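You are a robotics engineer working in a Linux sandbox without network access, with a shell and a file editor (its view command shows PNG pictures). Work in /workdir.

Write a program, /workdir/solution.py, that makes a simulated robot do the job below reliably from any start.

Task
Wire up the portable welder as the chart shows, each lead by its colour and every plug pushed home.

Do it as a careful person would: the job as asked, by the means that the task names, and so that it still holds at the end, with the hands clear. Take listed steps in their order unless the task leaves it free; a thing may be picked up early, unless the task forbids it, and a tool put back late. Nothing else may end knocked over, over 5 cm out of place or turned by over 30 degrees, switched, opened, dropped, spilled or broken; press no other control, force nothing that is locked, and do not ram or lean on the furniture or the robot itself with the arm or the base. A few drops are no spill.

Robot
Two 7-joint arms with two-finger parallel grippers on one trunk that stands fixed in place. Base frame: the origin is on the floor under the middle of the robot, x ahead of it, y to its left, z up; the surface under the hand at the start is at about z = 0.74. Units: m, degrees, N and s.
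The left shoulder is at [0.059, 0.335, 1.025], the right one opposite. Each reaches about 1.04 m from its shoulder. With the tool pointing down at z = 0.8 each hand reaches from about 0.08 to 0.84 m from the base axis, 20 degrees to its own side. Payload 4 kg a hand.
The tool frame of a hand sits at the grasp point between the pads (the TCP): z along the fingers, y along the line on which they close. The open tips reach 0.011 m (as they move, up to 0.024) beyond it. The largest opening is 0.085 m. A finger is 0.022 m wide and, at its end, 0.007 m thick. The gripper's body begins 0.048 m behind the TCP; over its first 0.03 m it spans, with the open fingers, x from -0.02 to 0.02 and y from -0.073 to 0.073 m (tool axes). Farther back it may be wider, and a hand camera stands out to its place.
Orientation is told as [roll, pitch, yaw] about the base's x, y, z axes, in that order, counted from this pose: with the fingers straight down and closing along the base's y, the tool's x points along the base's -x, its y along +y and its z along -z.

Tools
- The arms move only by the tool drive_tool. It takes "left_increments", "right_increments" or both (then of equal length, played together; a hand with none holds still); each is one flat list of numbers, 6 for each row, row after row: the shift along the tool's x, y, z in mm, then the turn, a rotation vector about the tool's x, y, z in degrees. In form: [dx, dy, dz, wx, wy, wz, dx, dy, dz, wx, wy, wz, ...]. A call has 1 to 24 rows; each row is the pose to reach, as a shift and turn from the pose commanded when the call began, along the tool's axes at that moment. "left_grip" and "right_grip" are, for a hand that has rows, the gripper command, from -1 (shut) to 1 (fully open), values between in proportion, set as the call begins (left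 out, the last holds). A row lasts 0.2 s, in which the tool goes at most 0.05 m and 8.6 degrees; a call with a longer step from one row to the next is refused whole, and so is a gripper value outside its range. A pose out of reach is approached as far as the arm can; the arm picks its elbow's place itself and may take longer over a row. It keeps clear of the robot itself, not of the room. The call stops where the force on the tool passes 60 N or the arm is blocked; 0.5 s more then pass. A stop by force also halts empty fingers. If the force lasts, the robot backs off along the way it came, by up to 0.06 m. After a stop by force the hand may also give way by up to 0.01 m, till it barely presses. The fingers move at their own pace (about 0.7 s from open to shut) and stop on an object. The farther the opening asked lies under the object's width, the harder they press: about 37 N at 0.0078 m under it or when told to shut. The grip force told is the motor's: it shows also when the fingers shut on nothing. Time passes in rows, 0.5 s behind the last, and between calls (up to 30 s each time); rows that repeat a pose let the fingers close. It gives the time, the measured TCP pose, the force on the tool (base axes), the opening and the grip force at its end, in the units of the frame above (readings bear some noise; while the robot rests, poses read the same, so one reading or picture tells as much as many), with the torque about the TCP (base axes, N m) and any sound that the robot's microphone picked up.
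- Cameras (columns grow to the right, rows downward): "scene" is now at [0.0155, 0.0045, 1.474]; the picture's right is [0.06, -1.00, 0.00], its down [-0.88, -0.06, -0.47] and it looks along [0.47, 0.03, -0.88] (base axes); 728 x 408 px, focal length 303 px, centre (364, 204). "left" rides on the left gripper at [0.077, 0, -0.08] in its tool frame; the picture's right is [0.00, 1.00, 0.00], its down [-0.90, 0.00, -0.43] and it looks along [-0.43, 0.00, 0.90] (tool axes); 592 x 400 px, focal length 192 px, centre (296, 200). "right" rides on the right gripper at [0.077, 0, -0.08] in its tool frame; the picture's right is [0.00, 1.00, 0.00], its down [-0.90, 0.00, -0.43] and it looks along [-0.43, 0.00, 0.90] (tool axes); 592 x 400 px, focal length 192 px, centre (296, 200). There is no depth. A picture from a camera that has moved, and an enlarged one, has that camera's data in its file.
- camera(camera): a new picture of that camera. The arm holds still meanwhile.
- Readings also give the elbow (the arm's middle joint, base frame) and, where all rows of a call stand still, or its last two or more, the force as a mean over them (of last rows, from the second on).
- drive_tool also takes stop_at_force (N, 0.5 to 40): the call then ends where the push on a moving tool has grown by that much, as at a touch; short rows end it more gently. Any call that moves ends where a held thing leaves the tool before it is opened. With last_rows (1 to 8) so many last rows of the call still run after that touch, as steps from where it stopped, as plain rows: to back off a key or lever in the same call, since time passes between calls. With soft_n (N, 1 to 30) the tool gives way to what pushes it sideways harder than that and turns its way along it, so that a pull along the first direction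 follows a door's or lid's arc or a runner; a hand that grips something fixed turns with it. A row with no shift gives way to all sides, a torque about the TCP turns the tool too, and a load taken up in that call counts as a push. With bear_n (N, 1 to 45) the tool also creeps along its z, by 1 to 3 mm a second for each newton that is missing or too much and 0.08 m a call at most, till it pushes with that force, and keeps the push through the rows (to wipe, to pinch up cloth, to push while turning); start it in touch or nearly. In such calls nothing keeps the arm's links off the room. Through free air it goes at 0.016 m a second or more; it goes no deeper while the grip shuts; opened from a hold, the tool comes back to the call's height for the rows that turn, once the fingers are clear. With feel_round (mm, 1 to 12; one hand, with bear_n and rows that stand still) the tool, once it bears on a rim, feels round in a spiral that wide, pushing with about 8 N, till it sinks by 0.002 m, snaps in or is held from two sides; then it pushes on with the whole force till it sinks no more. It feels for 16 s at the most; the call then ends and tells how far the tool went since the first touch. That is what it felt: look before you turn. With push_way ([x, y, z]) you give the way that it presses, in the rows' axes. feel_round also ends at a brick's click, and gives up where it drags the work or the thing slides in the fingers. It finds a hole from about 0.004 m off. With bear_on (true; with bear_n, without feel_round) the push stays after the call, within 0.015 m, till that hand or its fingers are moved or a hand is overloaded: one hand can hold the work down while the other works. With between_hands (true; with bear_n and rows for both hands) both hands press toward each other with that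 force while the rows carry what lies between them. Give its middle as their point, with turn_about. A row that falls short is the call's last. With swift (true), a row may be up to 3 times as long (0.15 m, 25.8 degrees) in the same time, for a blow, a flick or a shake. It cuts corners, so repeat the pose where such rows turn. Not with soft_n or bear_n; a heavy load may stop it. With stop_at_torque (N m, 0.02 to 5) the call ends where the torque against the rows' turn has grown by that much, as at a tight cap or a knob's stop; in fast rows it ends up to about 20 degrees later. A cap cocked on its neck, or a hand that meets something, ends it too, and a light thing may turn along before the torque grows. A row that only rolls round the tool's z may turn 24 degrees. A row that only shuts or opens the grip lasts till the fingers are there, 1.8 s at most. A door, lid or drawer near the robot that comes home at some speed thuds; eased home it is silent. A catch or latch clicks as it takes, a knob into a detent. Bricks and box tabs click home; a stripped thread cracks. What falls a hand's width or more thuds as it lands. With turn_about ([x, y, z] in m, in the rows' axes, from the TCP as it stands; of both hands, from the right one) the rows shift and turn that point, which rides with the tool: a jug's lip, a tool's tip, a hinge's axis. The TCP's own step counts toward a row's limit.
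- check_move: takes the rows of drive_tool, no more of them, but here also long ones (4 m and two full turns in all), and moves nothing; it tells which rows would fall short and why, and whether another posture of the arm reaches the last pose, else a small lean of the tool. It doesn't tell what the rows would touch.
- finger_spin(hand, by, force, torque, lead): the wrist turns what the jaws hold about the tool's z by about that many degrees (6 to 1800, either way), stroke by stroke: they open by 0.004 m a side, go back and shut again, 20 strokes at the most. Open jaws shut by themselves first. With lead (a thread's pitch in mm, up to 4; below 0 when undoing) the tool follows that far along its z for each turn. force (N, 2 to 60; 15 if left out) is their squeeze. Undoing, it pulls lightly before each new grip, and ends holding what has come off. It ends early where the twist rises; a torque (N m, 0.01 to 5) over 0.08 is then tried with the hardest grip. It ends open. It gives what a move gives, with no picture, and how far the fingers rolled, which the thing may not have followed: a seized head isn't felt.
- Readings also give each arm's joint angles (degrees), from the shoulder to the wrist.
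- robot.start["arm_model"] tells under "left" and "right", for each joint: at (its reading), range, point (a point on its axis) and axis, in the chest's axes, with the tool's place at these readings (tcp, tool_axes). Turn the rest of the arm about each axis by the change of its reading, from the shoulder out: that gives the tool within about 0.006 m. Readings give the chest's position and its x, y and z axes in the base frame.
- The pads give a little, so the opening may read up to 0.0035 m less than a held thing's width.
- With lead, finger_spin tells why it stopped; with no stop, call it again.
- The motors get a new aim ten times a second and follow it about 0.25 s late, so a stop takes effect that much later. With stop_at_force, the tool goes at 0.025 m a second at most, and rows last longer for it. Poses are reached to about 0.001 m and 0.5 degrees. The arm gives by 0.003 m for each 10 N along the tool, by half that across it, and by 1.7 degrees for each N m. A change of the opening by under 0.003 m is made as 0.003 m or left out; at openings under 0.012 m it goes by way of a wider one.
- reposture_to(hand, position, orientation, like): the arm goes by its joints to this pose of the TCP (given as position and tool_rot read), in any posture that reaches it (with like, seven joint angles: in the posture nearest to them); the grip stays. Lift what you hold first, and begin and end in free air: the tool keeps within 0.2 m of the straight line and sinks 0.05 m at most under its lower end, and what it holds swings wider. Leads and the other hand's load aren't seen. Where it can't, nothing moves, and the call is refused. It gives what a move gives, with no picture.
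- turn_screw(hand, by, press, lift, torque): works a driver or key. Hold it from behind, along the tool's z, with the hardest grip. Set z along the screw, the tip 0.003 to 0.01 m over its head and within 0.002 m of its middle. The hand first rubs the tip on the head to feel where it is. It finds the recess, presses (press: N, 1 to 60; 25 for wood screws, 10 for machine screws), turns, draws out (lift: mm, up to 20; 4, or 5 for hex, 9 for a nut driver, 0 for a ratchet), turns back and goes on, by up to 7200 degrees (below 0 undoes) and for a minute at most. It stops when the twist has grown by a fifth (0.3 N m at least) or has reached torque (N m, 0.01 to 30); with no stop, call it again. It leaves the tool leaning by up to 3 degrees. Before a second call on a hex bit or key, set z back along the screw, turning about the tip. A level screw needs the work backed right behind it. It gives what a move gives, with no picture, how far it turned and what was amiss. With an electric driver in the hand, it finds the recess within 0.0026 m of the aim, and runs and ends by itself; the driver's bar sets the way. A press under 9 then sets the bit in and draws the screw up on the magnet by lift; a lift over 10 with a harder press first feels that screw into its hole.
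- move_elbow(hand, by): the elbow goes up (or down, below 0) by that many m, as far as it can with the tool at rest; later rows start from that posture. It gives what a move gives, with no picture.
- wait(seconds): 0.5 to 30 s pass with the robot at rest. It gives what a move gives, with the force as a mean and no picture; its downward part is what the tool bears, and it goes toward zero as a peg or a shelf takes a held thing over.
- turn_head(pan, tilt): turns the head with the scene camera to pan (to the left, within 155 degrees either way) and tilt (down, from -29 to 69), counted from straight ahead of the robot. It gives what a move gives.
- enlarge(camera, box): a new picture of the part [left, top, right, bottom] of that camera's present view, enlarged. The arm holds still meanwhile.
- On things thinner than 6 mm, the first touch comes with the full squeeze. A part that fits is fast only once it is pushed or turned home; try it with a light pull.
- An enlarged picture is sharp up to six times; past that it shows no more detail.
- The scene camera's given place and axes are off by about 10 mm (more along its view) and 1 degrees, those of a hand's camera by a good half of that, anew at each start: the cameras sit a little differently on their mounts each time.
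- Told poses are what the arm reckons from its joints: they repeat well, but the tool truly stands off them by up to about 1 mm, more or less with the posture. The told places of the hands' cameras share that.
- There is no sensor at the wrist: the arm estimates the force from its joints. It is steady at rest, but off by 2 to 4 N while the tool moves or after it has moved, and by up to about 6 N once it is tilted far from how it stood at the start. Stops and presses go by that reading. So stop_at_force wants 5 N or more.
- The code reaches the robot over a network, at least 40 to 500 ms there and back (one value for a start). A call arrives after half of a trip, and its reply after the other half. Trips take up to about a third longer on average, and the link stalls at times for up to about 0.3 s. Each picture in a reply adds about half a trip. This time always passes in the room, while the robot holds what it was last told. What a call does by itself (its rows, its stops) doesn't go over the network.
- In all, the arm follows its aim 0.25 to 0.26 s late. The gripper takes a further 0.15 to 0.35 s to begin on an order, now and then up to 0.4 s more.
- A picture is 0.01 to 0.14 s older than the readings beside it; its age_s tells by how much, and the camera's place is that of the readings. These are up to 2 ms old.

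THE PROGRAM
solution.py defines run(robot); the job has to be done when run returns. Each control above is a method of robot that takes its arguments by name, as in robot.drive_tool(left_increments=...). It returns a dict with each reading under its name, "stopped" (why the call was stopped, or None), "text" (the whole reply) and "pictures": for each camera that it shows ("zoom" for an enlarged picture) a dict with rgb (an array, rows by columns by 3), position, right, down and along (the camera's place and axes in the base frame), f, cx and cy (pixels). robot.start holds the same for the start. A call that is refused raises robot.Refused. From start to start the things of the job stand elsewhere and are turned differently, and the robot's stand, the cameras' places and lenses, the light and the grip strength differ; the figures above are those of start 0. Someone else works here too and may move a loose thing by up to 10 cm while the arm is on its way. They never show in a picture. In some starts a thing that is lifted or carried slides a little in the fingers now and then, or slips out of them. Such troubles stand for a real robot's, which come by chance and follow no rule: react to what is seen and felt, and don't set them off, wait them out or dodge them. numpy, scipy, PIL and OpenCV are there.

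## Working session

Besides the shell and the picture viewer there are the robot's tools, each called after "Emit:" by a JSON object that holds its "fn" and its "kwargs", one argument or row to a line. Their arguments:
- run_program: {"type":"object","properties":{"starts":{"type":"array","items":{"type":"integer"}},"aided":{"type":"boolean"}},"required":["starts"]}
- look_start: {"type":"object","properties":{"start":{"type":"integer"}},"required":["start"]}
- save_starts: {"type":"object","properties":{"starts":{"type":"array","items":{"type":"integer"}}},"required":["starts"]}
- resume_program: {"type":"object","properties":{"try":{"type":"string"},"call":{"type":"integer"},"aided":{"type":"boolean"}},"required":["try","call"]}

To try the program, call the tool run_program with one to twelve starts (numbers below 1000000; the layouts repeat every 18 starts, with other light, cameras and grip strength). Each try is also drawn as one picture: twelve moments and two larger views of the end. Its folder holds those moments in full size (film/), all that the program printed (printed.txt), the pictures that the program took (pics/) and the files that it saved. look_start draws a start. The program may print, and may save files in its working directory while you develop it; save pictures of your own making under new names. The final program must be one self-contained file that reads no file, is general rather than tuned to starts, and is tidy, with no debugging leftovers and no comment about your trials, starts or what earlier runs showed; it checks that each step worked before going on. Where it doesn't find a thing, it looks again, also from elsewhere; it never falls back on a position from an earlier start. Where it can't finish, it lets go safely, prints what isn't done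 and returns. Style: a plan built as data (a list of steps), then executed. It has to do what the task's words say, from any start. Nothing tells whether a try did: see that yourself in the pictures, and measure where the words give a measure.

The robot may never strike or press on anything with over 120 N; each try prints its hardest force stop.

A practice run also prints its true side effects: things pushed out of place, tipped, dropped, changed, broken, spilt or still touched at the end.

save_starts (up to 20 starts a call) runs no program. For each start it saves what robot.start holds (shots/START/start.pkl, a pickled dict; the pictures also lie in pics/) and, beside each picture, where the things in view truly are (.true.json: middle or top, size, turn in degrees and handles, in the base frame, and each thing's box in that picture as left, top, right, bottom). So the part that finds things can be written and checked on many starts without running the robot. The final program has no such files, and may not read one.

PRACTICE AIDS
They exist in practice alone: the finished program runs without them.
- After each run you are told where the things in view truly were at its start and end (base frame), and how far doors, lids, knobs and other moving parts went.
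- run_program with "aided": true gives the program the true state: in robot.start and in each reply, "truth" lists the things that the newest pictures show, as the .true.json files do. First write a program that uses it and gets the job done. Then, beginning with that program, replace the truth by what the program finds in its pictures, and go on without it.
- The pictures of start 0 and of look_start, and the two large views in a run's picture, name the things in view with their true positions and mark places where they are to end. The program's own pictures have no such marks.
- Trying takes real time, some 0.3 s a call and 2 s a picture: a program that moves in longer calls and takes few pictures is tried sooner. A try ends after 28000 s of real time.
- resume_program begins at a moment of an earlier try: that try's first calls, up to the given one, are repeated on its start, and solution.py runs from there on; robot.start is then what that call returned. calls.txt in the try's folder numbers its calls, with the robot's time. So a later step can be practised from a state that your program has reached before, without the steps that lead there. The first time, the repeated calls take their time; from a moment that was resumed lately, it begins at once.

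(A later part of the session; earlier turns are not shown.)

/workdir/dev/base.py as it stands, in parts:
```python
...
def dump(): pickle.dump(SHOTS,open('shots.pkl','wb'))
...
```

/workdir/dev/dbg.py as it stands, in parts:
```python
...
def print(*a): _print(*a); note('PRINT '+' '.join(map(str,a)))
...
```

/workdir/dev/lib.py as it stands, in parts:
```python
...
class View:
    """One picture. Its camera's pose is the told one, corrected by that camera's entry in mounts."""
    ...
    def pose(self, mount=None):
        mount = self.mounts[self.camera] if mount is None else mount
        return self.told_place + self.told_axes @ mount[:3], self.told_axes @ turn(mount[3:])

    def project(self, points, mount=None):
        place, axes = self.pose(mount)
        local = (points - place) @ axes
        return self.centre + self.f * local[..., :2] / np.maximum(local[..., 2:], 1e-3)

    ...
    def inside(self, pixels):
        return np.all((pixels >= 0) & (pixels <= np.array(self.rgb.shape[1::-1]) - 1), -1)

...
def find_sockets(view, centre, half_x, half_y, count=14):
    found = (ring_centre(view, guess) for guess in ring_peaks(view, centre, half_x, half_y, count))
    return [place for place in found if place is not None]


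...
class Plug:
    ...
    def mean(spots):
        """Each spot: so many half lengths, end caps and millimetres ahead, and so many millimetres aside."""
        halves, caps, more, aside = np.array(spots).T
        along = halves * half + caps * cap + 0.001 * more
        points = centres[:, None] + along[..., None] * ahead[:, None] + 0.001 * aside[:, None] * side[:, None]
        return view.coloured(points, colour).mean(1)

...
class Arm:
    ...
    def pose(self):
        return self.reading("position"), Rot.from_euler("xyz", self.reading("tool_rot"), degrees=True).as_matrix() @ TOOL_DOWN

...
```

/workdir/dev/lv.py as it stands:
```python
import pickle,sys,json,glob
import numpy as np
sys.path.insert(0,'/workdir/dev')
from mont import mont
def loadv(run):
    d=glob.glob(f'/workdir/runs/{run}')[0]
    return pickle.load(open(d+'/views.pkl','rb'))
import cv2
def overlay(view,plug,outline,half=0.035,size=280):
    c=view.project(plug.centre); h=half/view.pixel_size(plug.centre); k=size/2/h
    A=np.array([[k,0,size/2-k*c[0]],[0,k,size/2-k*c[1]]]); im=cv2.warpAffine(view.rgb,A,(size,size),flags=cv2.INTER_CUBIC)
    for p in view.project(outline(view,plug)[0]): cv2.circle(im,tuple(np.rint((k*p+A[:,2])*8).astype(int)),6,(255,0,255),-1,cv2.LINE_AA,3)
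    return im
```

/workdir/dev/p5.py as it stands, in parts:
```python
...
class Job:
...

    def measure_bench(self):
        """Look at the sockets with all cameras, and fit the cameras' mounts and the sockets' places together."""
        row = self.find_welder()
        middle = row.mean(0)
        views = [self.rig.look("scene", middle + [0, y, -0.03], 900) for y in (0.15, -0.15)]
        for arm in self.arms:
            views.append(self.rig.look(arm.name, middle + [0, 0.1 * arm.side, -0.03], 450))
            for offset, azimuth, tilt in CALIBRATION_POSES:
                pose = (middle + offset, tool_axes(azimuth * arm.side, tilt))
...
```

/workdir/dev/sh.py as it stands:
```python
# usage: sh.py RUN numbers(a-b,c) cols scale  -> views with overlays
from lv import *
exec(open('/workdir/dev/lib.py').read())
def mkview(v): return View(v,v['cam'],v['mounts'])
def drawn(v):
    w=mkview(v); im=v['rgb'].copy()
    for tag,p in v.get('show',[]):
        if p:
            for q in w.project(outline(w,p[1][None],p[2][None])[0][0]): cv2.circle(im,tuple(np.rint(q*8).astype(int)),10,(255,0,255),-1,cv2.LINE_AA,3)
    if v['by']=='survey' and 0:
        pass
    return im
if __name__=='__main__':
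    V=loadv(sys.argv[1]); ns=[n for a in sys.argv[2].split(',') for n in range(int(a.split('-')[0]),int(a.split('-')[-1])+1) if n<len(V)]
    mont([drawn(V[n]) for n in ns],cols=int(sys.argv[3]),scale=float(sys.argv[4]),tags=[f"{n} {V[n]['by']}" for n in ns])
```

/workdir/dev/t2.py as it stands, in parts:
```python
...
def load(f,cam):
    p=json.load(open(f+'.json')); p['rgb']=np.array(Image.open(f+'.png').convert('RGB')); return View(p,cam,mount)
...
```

View /workdir/v/a.png

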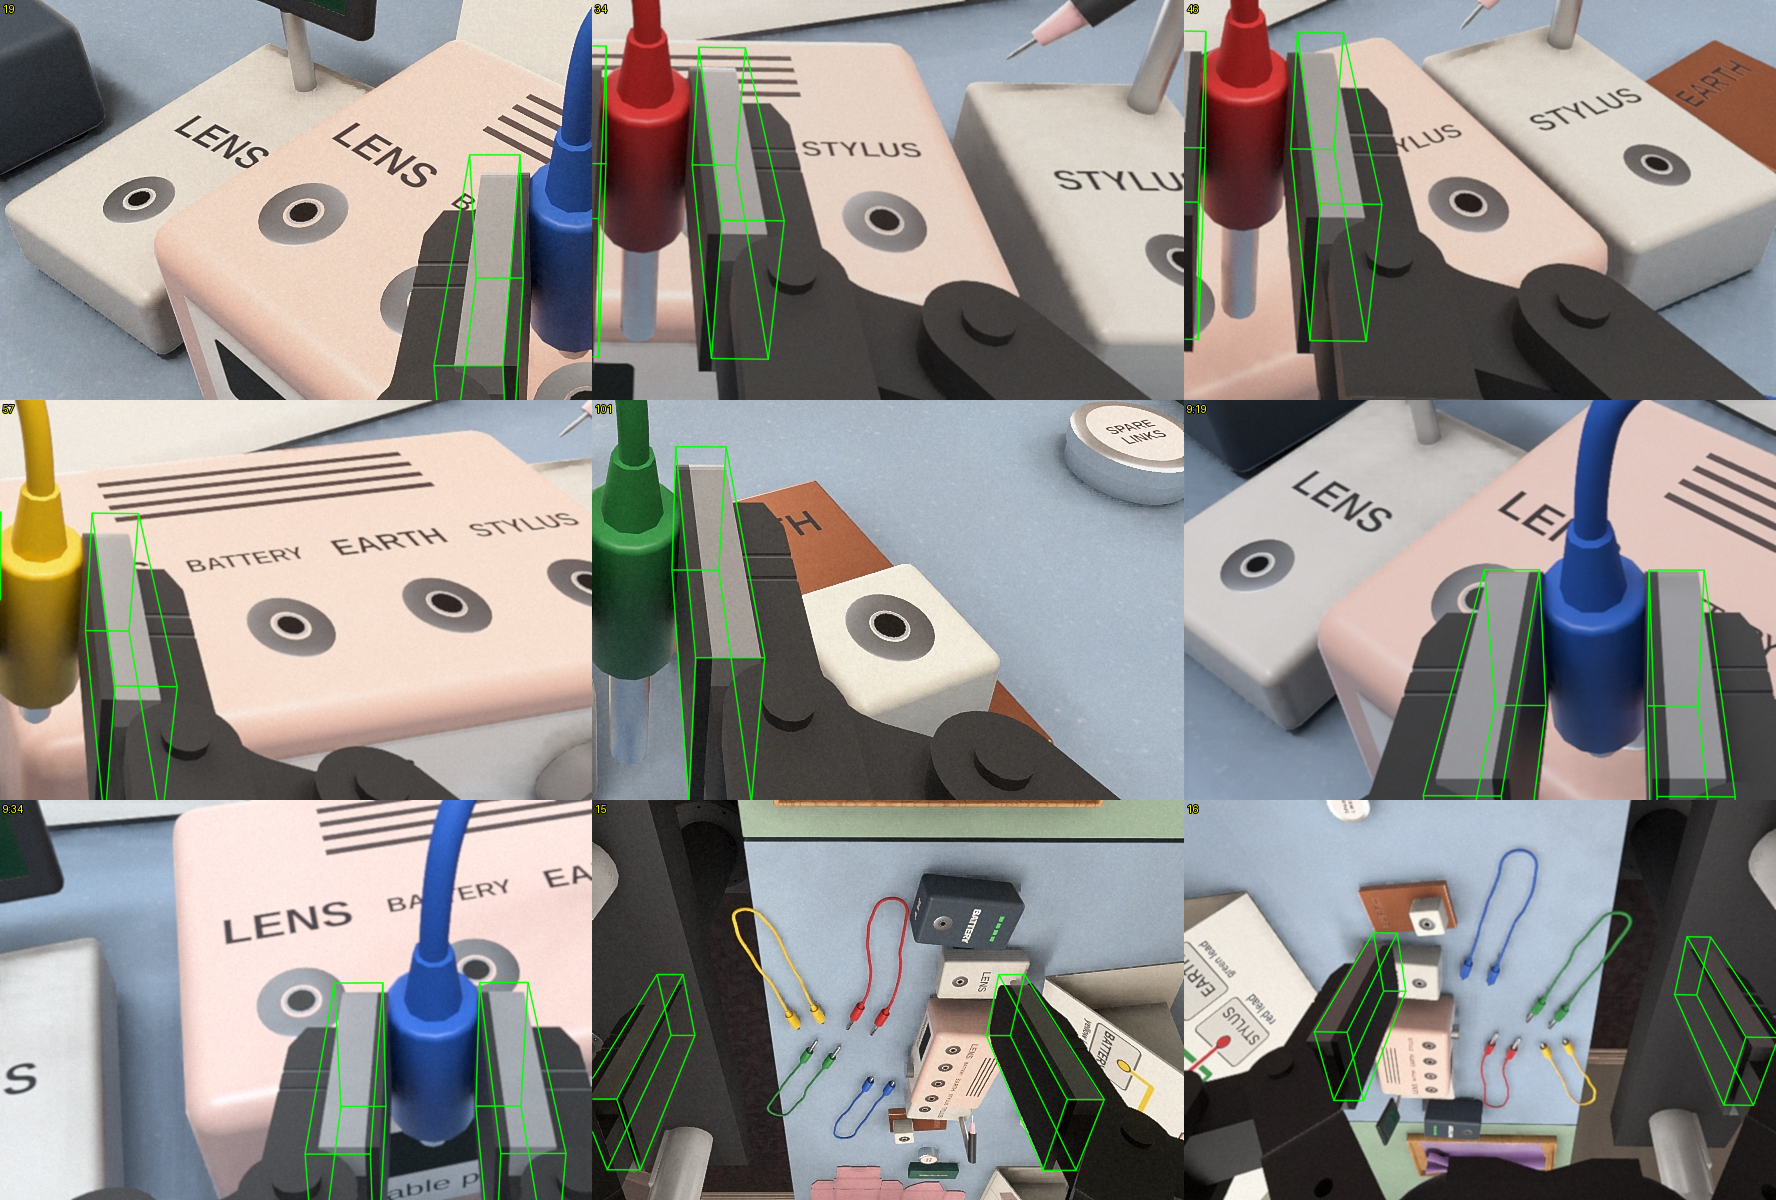

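```bash
cd /workdir/dev; cat > t11.py <<'E'
from sh import *
import os
def sightings(run):
    f=f'/tmp/sight_{run}.pkl'
    V=loadv(run)
    if os.path.exists(f): return V,pickle.load(open(f,'rb'))
    last=[v for v in V if v['by']=='survey'][0]; S=np.array(list(last['bench']['sockets'].values())); out=[]
    for n,v in enumerate(V):
        if v['by'] in('measure_bench','<listcomp>','carry') or n<14:
            w=View(v,v['cam'],last['mounts'])
            for i,p in enumerate(S):
                if w.inside(w.project(p)):
                    c=find_sockets(w,p,0.012,0.012,1)
                    if c and np.linalg.norm(c[0]-p)<0.012: out.append((n,i,w.project(c[0])))
    pickle.dump((S,out),open(f,'wb')); return V,(S,out)
def ba(V,S,obs,free,use):
    cams=['scene','left','right']; Z={c:np.zeros(6) for c in cams}; W={n:View(V[n],V[n]['cam'],Z) for n in {o[0] for o in obs}}
    def pred(x,n,i):
        m=x[:30].reshape(3,10)[cams.index(V[n]['cam'])]; w=W[n]; P,R=w.pose(m[:6]); l=(x[30:].reshape(-1,3)[i]-P)@R; u=l[:2]/l[2]
        u=u*(1+m[6]*free[0]+free[1]*m[7]*(u@u))+free[2]*m[8:10]
        return w.centre+w.f*u,l[2]/w.f
    def res(x,o):
        r=[]
        for n,i,px in o: p,s=pred(x,n,i); r.append((p-px)*s*1000)
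        return np.array(r)
    o=[k for k in obs if use(k[0])]
    f=least_squares(lambda x:np.r_[res(x,o).ravel(),x[:30]/np.tile([.03]*3+[.04]*3+[.1,.2,.05,.05],3),(x[30:]-S.ravel())/.1],np.r_[np.zeros(30),S.ravel()],loss='soft_l1',f_scale=.5,x_scale=.001)
    r=res(f.x,obs); cal=np.array([k[0]<14 for k in obs]); 
    print(free,'rms cal',np.sqrt((r[cal]**2).sum(1).mean()).round(2),'lookout',np.sqrt((r[~cal]**2).sum(1).mean()).round(2),'z',f.x[32].round(4))
    print((f.x[10:30].reshape(2,10)*1000).round(1))
    return f.x,r
np.set_printoptions(suppress=True,linewidth=150)
if __name__=='__main__':
    V,(S,obs)=sightings(sys.argv[1])
    for free in((0,0,0),(1,0,0),(1,1,0)): x,r=ba(V,S,obs,free,lambda n:n<14)
    x,r=ba(V,S,obs,(0,0,0),lambda n:True)
    for n in sorted({o[0] for o in obs}): print(n,V[n]['cam'][0],r[[o[0]==n for o in obs]].mean(0).round(1),end='; ')
    x,r=ba(V,S,obs,(1,1,0),lambda n:True)
E
python3 t11.py 010_start13
```

```text
(0, 0, 0) rms cal 0.98 lookout 3.53 z 0.8143
[[ -1.1  -5.1  -3.5   4.1  -0.8   2.6  -0.   -0.   -0.    0. ]
 [ -3.6   1.4 -12.3  -4.5  -1.3 -13.8   0.   -0.    0.   -0. ]]
(1, 0, 0) rms cal 0.91 lookout 3.59 z 0.814
[[ -1.3  -4.5  -0.6   6.5  -0.7   4.2  -8.1  -0.   -0.   -0. ]
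 [ -3.1  -1.1 -19.3 -13.7  -3.4 -12.3  26.7   0.   -0.    0. ]]
(1, 1, 0) rms cal 0.9 lookout 3.68 z 0.814
[[ -1.2  -4.7  -1.    5.7  -1.1   3.4  -5.5  -3.4  -0.   -0. ]
 [ -3.2  -0.7 -18.9 -12.4  -3.  -12.6  23.2   3.4   0.    0. ]]
(0, 0, 0) rms cal 1.17 lookout 2.1 z 0.8135
[[ -1.3  -5.1  -3.6   5.1  -1.   -0.1   0.    0.    0.    0. ]
 [ -2.4   0.7 -11.8  -4.1  -5.1 -17.4  -0.    0.   -0.   -0. ]]
0 s [-0.  0.]; 1 s [-0.  0.]; 2 s [ 0. -0.]; 3 l [-0.1  0.1]; 4 l [-0.3 -0.8]; 5 l [-0.2  0.1]; 6 l [ 0.5 -0.2]; 7 l [0.5 0.3]; 8 r [-0.  -0.3]; 9 r [-1.7  2.2]; 10 r [-0.2 -1. ]; 11 r [2.2 0.3]; 12 r [0.1 0.7]; 19 l [-0.4 -0. ]; 34 r [ 0.1 -2.4]; 46 r [ 0.5 -2.3]; 57 r [ 0.4 -2.9]; 68 r [ 0.4 -2.9]; 80 l [-0.2  0.2]; 89 l [-0.5  0.7]; 101 l [ 0.3 -3. ]; (1, 1, 0) rms cal 1.11 lookout 2.18 z 0.8135
[[ -1.5  -4.9  -2.7   5.6  -0.8   0.5  -2.   -0.5  -0.   -0. ]
 [ -2.1  -1.3 -17.3 -11.3  -6.8 -16.5  21.3  -2.    0.    0. ]]
```

```bash
cd /workdir/dev; ls; wc -l p*.py dbg.py; cat p1.py
```

```text
base.py
cal0.pkl
dbg.py
e1.py
e2.py
e3.py
e4.py
e5.py
g1.py
kin.py
lib.py
lv.py
map1.py
map2.py
mk.sh
mont.py
p1.py
p2.py
p2b.py
p3.py
p4.py
p5.py
sh.py
t1.py
t10.py
t11.py
t2.py
t3.py
t4.py
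t5.py
t6.py
t7.py
t8.py
t9.py
vis.py
  301 p1.py
  217 p2.py
  114 p2b.py
  117 p3.py
  195 p4.py
  292 p5.py
   39 dbg.py
 1275 total
"""Wire up the portable welder: both plugs of each lead go into the sockets that the chart gives for its colour.

A plug is taken from above, across its body, and turned pin down so that the hand's camera looks
over it at the socket. The cameras are first calibrated on the sockets themselves.
"""
from dataclasses import dataclass
from itertools import combinations, permutations, product

import cv2
import numpy as np
from scipy.ndimage import gaussian_filter
from scipy.optimize import least_squares, linear_sum_assignment
from scipy.spatial.transform import Rotation as Rot

UP = np.array([0.0, 0.0, 1.0])
TOOL_DOWN = np.diag([-1.0, 1.0, -1.0])
HANDS = ("left", "right")
SIDE = {"left": 1.0, "right": -1.0}
ROUGH_TABLE = 0.74
rad = np.radians

# Plugs: a cylindrical body with a tapered boot behind it and a pin in front.
BODY_R, BODY_L, BODY_ROUNDING = 0.0069, 0.028, 0.001
BOOT_L, BOOT_R = 0.010, (0.004, 0.0025)
PIN_L = {"battery": 0.0095, "lens": 0.0095, "stylus": 0.030, "earth": 0.030}
HUE = {"red": 0.0, "yellow": 45.0, "green": 127.0, "blue": 220.0}

# Devices: the sockets' height, and blocks (front, back, half width, height) about the sockets' middle.
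# The welder's last block is the chart that stands behind it.
SOCKET_HEIGHT = {"welder": 0.0728, "battery": 0.0497, "lens": 0.0288, "stylus": 0.0408, "earth": 0.0408}
SOCKET_PITCH = 0.042
CHART_DEVICES = ("battery", "lens", "stylus", "earth")
BLOCKS = {
    "welder": [(-0.028, 0.083, 0.092, 0.072), (-0.040, 0.0, 0.080, 0.048), (0.135, 0.30, 0.22, 0.27)],
    "battery": [(-0.025, 0.086, 0.036, 0.050)],
    "lens": [(-0.025, 0.086, 0.036, 0.028), (0.045, 0.090, 0.038, 0.110)],
    "stylus": [(-0.025, 0.086, 0.036, 0.040), (0.035, 0.088, 0.038, 0.115)],
    "earth": [(-0.026, 0.085, 0.036, 0.014), (-0.020, 0.020, 0.020, 0.040)],
}

# The hand, in its tool frame: how far the pads reach and half their width; the arm's resting posture.
PAD_END, PAD_HALF = 0.024, 0.011
LIFT = 0.09
TRUNK_GAP = 0.12
PARKED = rad([-36, 10, 0, 90, -8, 85, -52])

# From where each hand looks at the welder to calibrate its camera: offset, camera azimuth and tilt.
CALIBRATION_POSES = [((-0.03, 0, 0.17), 90, 0), ((-0.09, 0, 0.16), 0, 0), ((-0.03, 0, 0.16), -80, 0), ((-0.13, 0, 0.11), -20, 45)]


class Trouble(Exception):
    """A step could not be done this time."""


# ---------------------------------------------------------------- geometry

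def unit(v):
    return v / np.maximum(np.linalg.norm(v, axis=-1, keepdims=True), 1e-12)


def level(azimuth):
    return np.array([np.cos(azimuth), np.sin(azimuth), 0.0])


def turn(rotvec):
    return Rot.from_rotvec(rotvec).as_matrix()


def tool_axes(camera_azimuth, tilt=0.0):
    """The fingers point down, tilted toward the side on which the camera rides (degrees)."""
    way, tilt = level(rad(camera_azimuth)), rad(tilt)
    x, z = np.cos(tilt) * way + np.sin(tilt) * UP, np.sin(tilt) * way - np.cos(tilt) * UP
    return np.stack([x, np.cross(z, x), z], 1)


def between(a, b, step, swing):
    """Poses from a (left out) to b, at most step metres and swing degrees apart."""
    spin = Rot.from_matrix(a[1].T @ b[1]).as_rotvec()
    count = int(np.ceil(max(np.linalg.norm(b[0] - a[0]) / step, np.linalg.norm(spin) / rad(swing), 1e-6)))
    return [(a[0] + (b[0] - a[0]) * t, a[1] @ turn(spin * t)) for t in np.arange(1, count + 1) / count]


def plane_grid(centre, half_x, half_y, step):
    x, y = (np.arange(-round(h / step), round(h / step) + 1) * step for h in (half_x, half_y))
    x, y = np.meshgrid(x, y, indexing="ij")
    return np.stack([x, y, 0 * x], -1) + centre


class Chain:
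    """Forward and inverse kinematics of one arm, for many postures at once."""

    def __init__(self, model, chest):
        self.at = rad(model["at"])
        self.low, self.high = rad(model["range"]).T
        self.points, self.axes = np.array(model["point"]) + chest, unit(np.array(model["axis"], float))
        self.tcp = np.array(model["tcp"]) + chest
        self.tool = Rot.from_matrix(np.array(model["tool_axes"]).T).as_matrix()

    def forward(self, q):
        rot, shift, points, axes = np.tile(np.eye(3), (len(q), 1, 1)), np.zeros((len(q), 3)), [], []
        for i, (point, axis) in enumerate(zip(self.points, self.axes)):
            points.append(rot @ point + shift)
            axes.append(rot @ axis)
            rot = rot @ turn((q[:, i] - self.at[i])[:, None] * axis)
            shift = points[-1] - rot @ point
        return rot @ self.tcp + shift, rot @ self.tool, np.stack(points, 1), np.stack(axes, 1)

    def solve(self, q, position, axes, rounds=30):
        """Postures near q that reach the pose, how far each misses it, and the places of their joints.

        Like the robot, it takes the shortest way and swings the elbow only to keep it off the trunk.
        """
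        for _ in range(rounds + 1):
            tcp, rot, points, ways = self.forward(q)
            miss = np.concatenate([position - tcp, 0.3 * Rot.from_matrix(axes @ rot.transpose(0, 2, 1)).as_rotvec()], 1)
            jac = np.concatenate([np.cross(ways, tcp[:, None] - points), 0.3 * ways], 2)
            inverse = jac @ np.linalg.inv(jac.transpose(0, 2, 1) @ jac + 1e-4 * np.eye(6))
            step, elbow = (inverse @ miss[..., None])[..., 0], points[:, 3] * [1, 1, 0]
            outward = (np.cross(ways, points[:, 3:4] - points) @ unit(elbow)[..., None])[..., 0] * (np.arange(7) < 3)
            swing = outward - (inverse @ (jac.transpose(0, 2, 1) @ outward[..., None]))[..., 0]
            lack = np.maximum(TRUNK_GAP - np.linalg.norm(elbow, axis=1) - (outward * step).sum(1), 0)
            step += swing * (lack / ((swing * outward).sum(1) + 1e-3))[:, None]
            q = np.clip(q + step * np.minimum(1, 0.4 / (np.abs(step).max(1, keepdims=True) + 1e-9)), self.low, self.high)
        return q, np.linalg.norm(miss, axis=1), points

    def margin(self, q):
        return np.degrees(np.minimum(q - self.low, self.high - q).min(-1))


# ---------------------------------------------------------------- pictures

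class View:
    """One picture. Its camera's pose is the told one, corrected by that camera's entry in mounts."""

    def __init__(self, picture, camera, mounts):
        self.rgb, self.camera, self.mounts = picture["rgb"], camera, mounts
        self.f, self.centre = picture["f"], np.array([picture["cx"], picture["cy"]]) - 0.5
        self.told_place = np.array(picture["position"])
        self.told_axes = Rot.from_matrix(np.stack([picture[k] for k in ("right", "down", "along")], 1)).as_matrix()
        self.maps = {}

    def pose(self, mount=None):
        mount = self.mounts[self.camera] if mount is None else mount
        return self.told_place + self.told_axes @ mount[:3], self.told_axes @ turn(mount[3:])

    def project(self, points, mount=None):
        place, axes = self.pose(mount)
        local = (points - place) @ axes
        return self.centre + self.f * local[..., :2] / np.maximum(local[..., 2:], 1e-3)

    def ray(self, pixels):
        place, axes = self.pose()
        flat = (np.asarray(pixels, float) - self.centre) / self.f
        return place, unit(np.concatenate([flat, np.ones_like(flat[..., :1])], -1) @ axes.T)

    def at_height(self, pixels, z):
        place, way = self.ray(pixels)
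        return place + way * (z - place[2]) / np.minimum(way[..., 2:], -1e-3)

    def pixel_size(self, point):
        place, axes = self.pose()
        return max((point - place) @ axes[:, 2], 1e-3) / self.f

    def inside(self, pixels):
        return np.all((pixels >= 0) & (pixels <= np.array(self.rgb.shape[1::-1]) - 1), -1)

    def read(self, pixels, image=None):
        image = self.rgb.astype(np.float32) if image is None else image
        flat = np.clip(pixels, -1, 2000).astype(np.float32).reshape(-1, pixels.shape[-2], 2)
        values = cv2.remap(image, flat, None, cv2.INTER_LINEAR, borderMode=cv2.BORDER_REPLICATE)
        return values.reshape(pixels.shape[:-1] + image.shape[2:])

    def likeness(self, colour):
        """For each pixel, from 0 to 1, how much it looks like that lead's plastic."""
        if colour not in self.maps:
            smooth = cv2.GaussianBlur(self.rgb.astype(np.float32), (0, 0), 0.7)
            hue, saturation, value = cv2.split(cv2.cvtColor(smooth, cv2.COLOR_RGB2HSV))
            off = np.abs((hue - HUE[colour] + 180) % 360 - 180) / (24.0 if colour in ("green", "blue") else 12.0)
            self.maps[colour] = (np.clip(2.0 - 1.5 * off, 0, 1) * np.clip((saturation - 0.33) / 0.14, 0, 1)
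                                 * np.clip((saturation * value - 10) / 10, 0, 1))
        return self.maps[colour]

    def edges(self, blur):
        """The picture's edges, spread over so many pixels, each as a complex number of twice its normal's angle."""
        if blur not in self.maps:
            gy, gx = np.gradient(cv2.GaussianBlur(np.log(self.rgb.astype(np.float32) + 50), (0, 0), 1.2), axis=(0, 1))
            double = ((gx + 1j * gy) ** 2).sum(-1)
            size, angle = np.sqrt(np.abs(double)).astype(np.float32), np.angle(double) / 2
            pixels, normals = np.dstack(np.indices(size.shape)[::-1]), np.dstack([np.cos(angle), np.sin(angle)])
            crest = (size >= self.read(pixels + normals, size)) & (size >= self.read(pixels - normals, size))
            field = crest * np.clip((size - 0.008) / 0.035, 0, 1) * np.exp(2j * angle)
            self.maps[blur] = 2.5 * blur * gaussian_filter(field, blur)
        return self.maps[blur]

    def sample(self, image, points):
        """An image's values where the points in space are seen; zero outside the picture."""
        pixels = np.rint(self.project(points)).astype(int)
        inside = self.inside(pixels)
        pixels[~inside] = 0
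        return image[pixels[..., 1], pixels[..., 0]] * inside

    def coloured(self, points, colour):
        return self.sample(self.likeness(colour), points)

    def blobs(self, colour):
        """The pixels in the middle of patches of that colour, and the patches' half widths."""
        mask = cv2.morphologyEx((self.likeness(colour) > 0.5).astype(np.uint8), cv2.MORPH_CLOSE, np.ones((3, 3)))
        width = cv2.GaussianBlur(cv2.distanceTransform(mask, cv2.DIST_L2, 5), (0, 0), 1.2)
        rows, columns = np.nonzero((width == cv2.dilate(width, np.ones((9, 9)))) & (width > 1.5))
        order = np.argsort(-width[rows, columns])
        return np.stack([columns, rows], 1)[order].astype(float), width[rows, columns][order]


# ---------------------------------------------------------------- sockets

def ring_peaks(view, centre, half_x, half_y, count):
    """The likeliest places, on the level plane through centre, of a washer with a hole in its middle."""
    step = 0.0007
    grid = plane_grid(centre, half_x + 0.014, half_y + 0.014, step)
    pixels = view.project(grid)
    image = cv2.GaussianBlur(np.log(view.read(pixels) + 25), (0, 0), 1.0)
    gx, gy = np.gradient(image, axis=(0, 1))
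    parts = [(gx * gx - gy * gy).sum(-1), (2 * gx * gy).sum(-1), (gx * gx + gy * gy).sum(-1)]
    parts = [p / np.sqrt(parts[2] + 1e-4) for p in parts]
    x, y = np.mgrid[-18:19, -18:19] * step
    radius, angle = np.hypot(x, y), 2 * np.arctan2(y, x)
    score = 0
    for low, high in ((0.002, 0.0055), (0.0085, 0.0118)):
        band = (radius > low) & (radius < high)
        cos, sin, total = (cv2.filter2D(p, -1, (band * k / band.sum()).astype(np.float32))
                           for p, k in zip(parts, (np.cos(angle), np.sin(angle), 1.0)))
        score = score + (cos + sin) / (total + 0.015)
    score = score * cv2.erode(view.inside(pixels).astype(np.uint8), np.ones((31, 31)), borderValue=0)
    rows, columns = np.nonzero((score == cv2.dilate(score, np.ones((21, 21)))) & (score > 0.45))
    return [grid[rows[i], columns[i]] for i in np.argsort(-score[rows, columns])[:count]]


def ring_centre(view, guess):
    """The exact middle of a socket near guess, or None where the pattern there is not concentric."""
    centre = np.array(guess, float)
    for sharpness in (1, 3, 5, 7):
        grid = plane_grid(centre, 0.0135, 0.0135, 0.00025)
        image = cv2.GaussianBlur(np.log(view.read(view.project(grid)) + 25), (0, 0), 1.0)
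        gx, gy = np.gradient(image, axis=(0, 1))
        dx, dy = (grid - centre)[..., 0], (grid - centre)[..., 1]
        radius = np.hypot(dx, dy) + 1e-9
        radial, energy = (gx * dx[..., None] + gy * dy[..., None]) / radius[..., None], gx * gx + gy * gy + 1e-12
        weight = ((radius > 0.0015) & (radius < 0.012))[..., None] * (radial ** 2 / energy) ** sharpness
        xx, xy, yy = (weight * gy * gy).sum(-1), -(weight * gx * gy).sum(-1), (weight * gx * gx).sum(-1)
        normal = np.array([[xx.sum(), xy.sum()], [xy.sum(), yy.sum()]]) + 1e-12 * np.eye(2)
        centre[:2] += np.linalg.solve(normal, [(xx * dx + xy * dy).sum(), (xy * dx + yy * dy).sum()])
    bins = (radius / 0.0004).astype(int)
    sizes = np.maximum(np.bincount(bins.ravel()), 1)
    profile = np.stack([np.bincount(bins.ravel(), radial[..., k].ravel()) / sizes for k in range(3)], -1)
    hole, rim = ((profile[bins[band]] ** 2).sum() / energy[band].sum()
                 for band in ((radius > 0.0015) & (radius < 0.006), (radius > 0.008) & (radius < 0.012)))
    return centre if min(hole, rim) > 0.2 and hole + rim > 0.85 else None


def find_sockets(view, centre, half_x, half_y, count=14):
    found = (ring_centre(view, guess) for guess in ring_peaks(view, centre, half_x, half_y, count))
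    return [place for place in found if place is not None]


def socket_row(places):
    """Four of the places that stand in a line at the welder's pitch, from left to right, or None."""
    for first in places:
        for last in places:
            if first[1] > last[1] and abs(np.linalg.norm(last - first) / (3 * SOCKET_PITCH) - 1) < 0.12:
                wanted = np.linspace(first, last, 4)
                row = np.array([min(places, key=lambda p: np.linalg.norm(p - w)) for w in wanted])
                if np.abs(row - wanted).max() < 0.003:
                    return row
    return None


def adjust(mounts, points, sightings):
    """Fit the cameras' mounts (in place) and the points to sightings (view, point's index, pixel).

    Gives the points and by how much each sighting misses, in metres.
    """
    cameras = list(mounts)
    groups = {}
    for number, (view, _, _) in enumerate(sightings):
        groups.setdefault(view, []).append(number)
    index, pixels = np.array([s[1] for s in sightings]), np.array([s[2] for s in sightings])
    sizes = np.array([view.pixel_size(points[i]) for view, i, _ in sightings])[:, None]

    def residuals(x):
        trial, places = x[:6 * len(cameras)].reshape(-1, 6), x[6 * len(cameras):].reshape(-1, 3)
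        seen = np.zeros_like(pixels)
        for view, numbers in groups.items():
            seen[numbers] = view.project(places[index[numbers]], trial[cameras.index(view.camera)])
        return np.concatenate([((seen - pixels) * sizes).ravel() / 0.0004,
                               (trial / np.repeat([0.010, 0.015], 3)).ravel(), (places - points).ravel() / 0.03])

    start = np.concatenate([np.ravel([mounts[c] for c in cameras]), points.ravel()])
    fit = least_squares(residuals, start, loss="soft_l1", x_scale=0.001)
    mounts.update(zip(cameras, fit.x[:6 * len(cameras)].reshape(-1, 6)))
    misses = np.linalg.norm(fit.fun[:pixels.size].reshape(-1, 2), axis=1) * 0.0004
    return fit.x[6 * len(cameras):].reshape(-1, 3), misses
```

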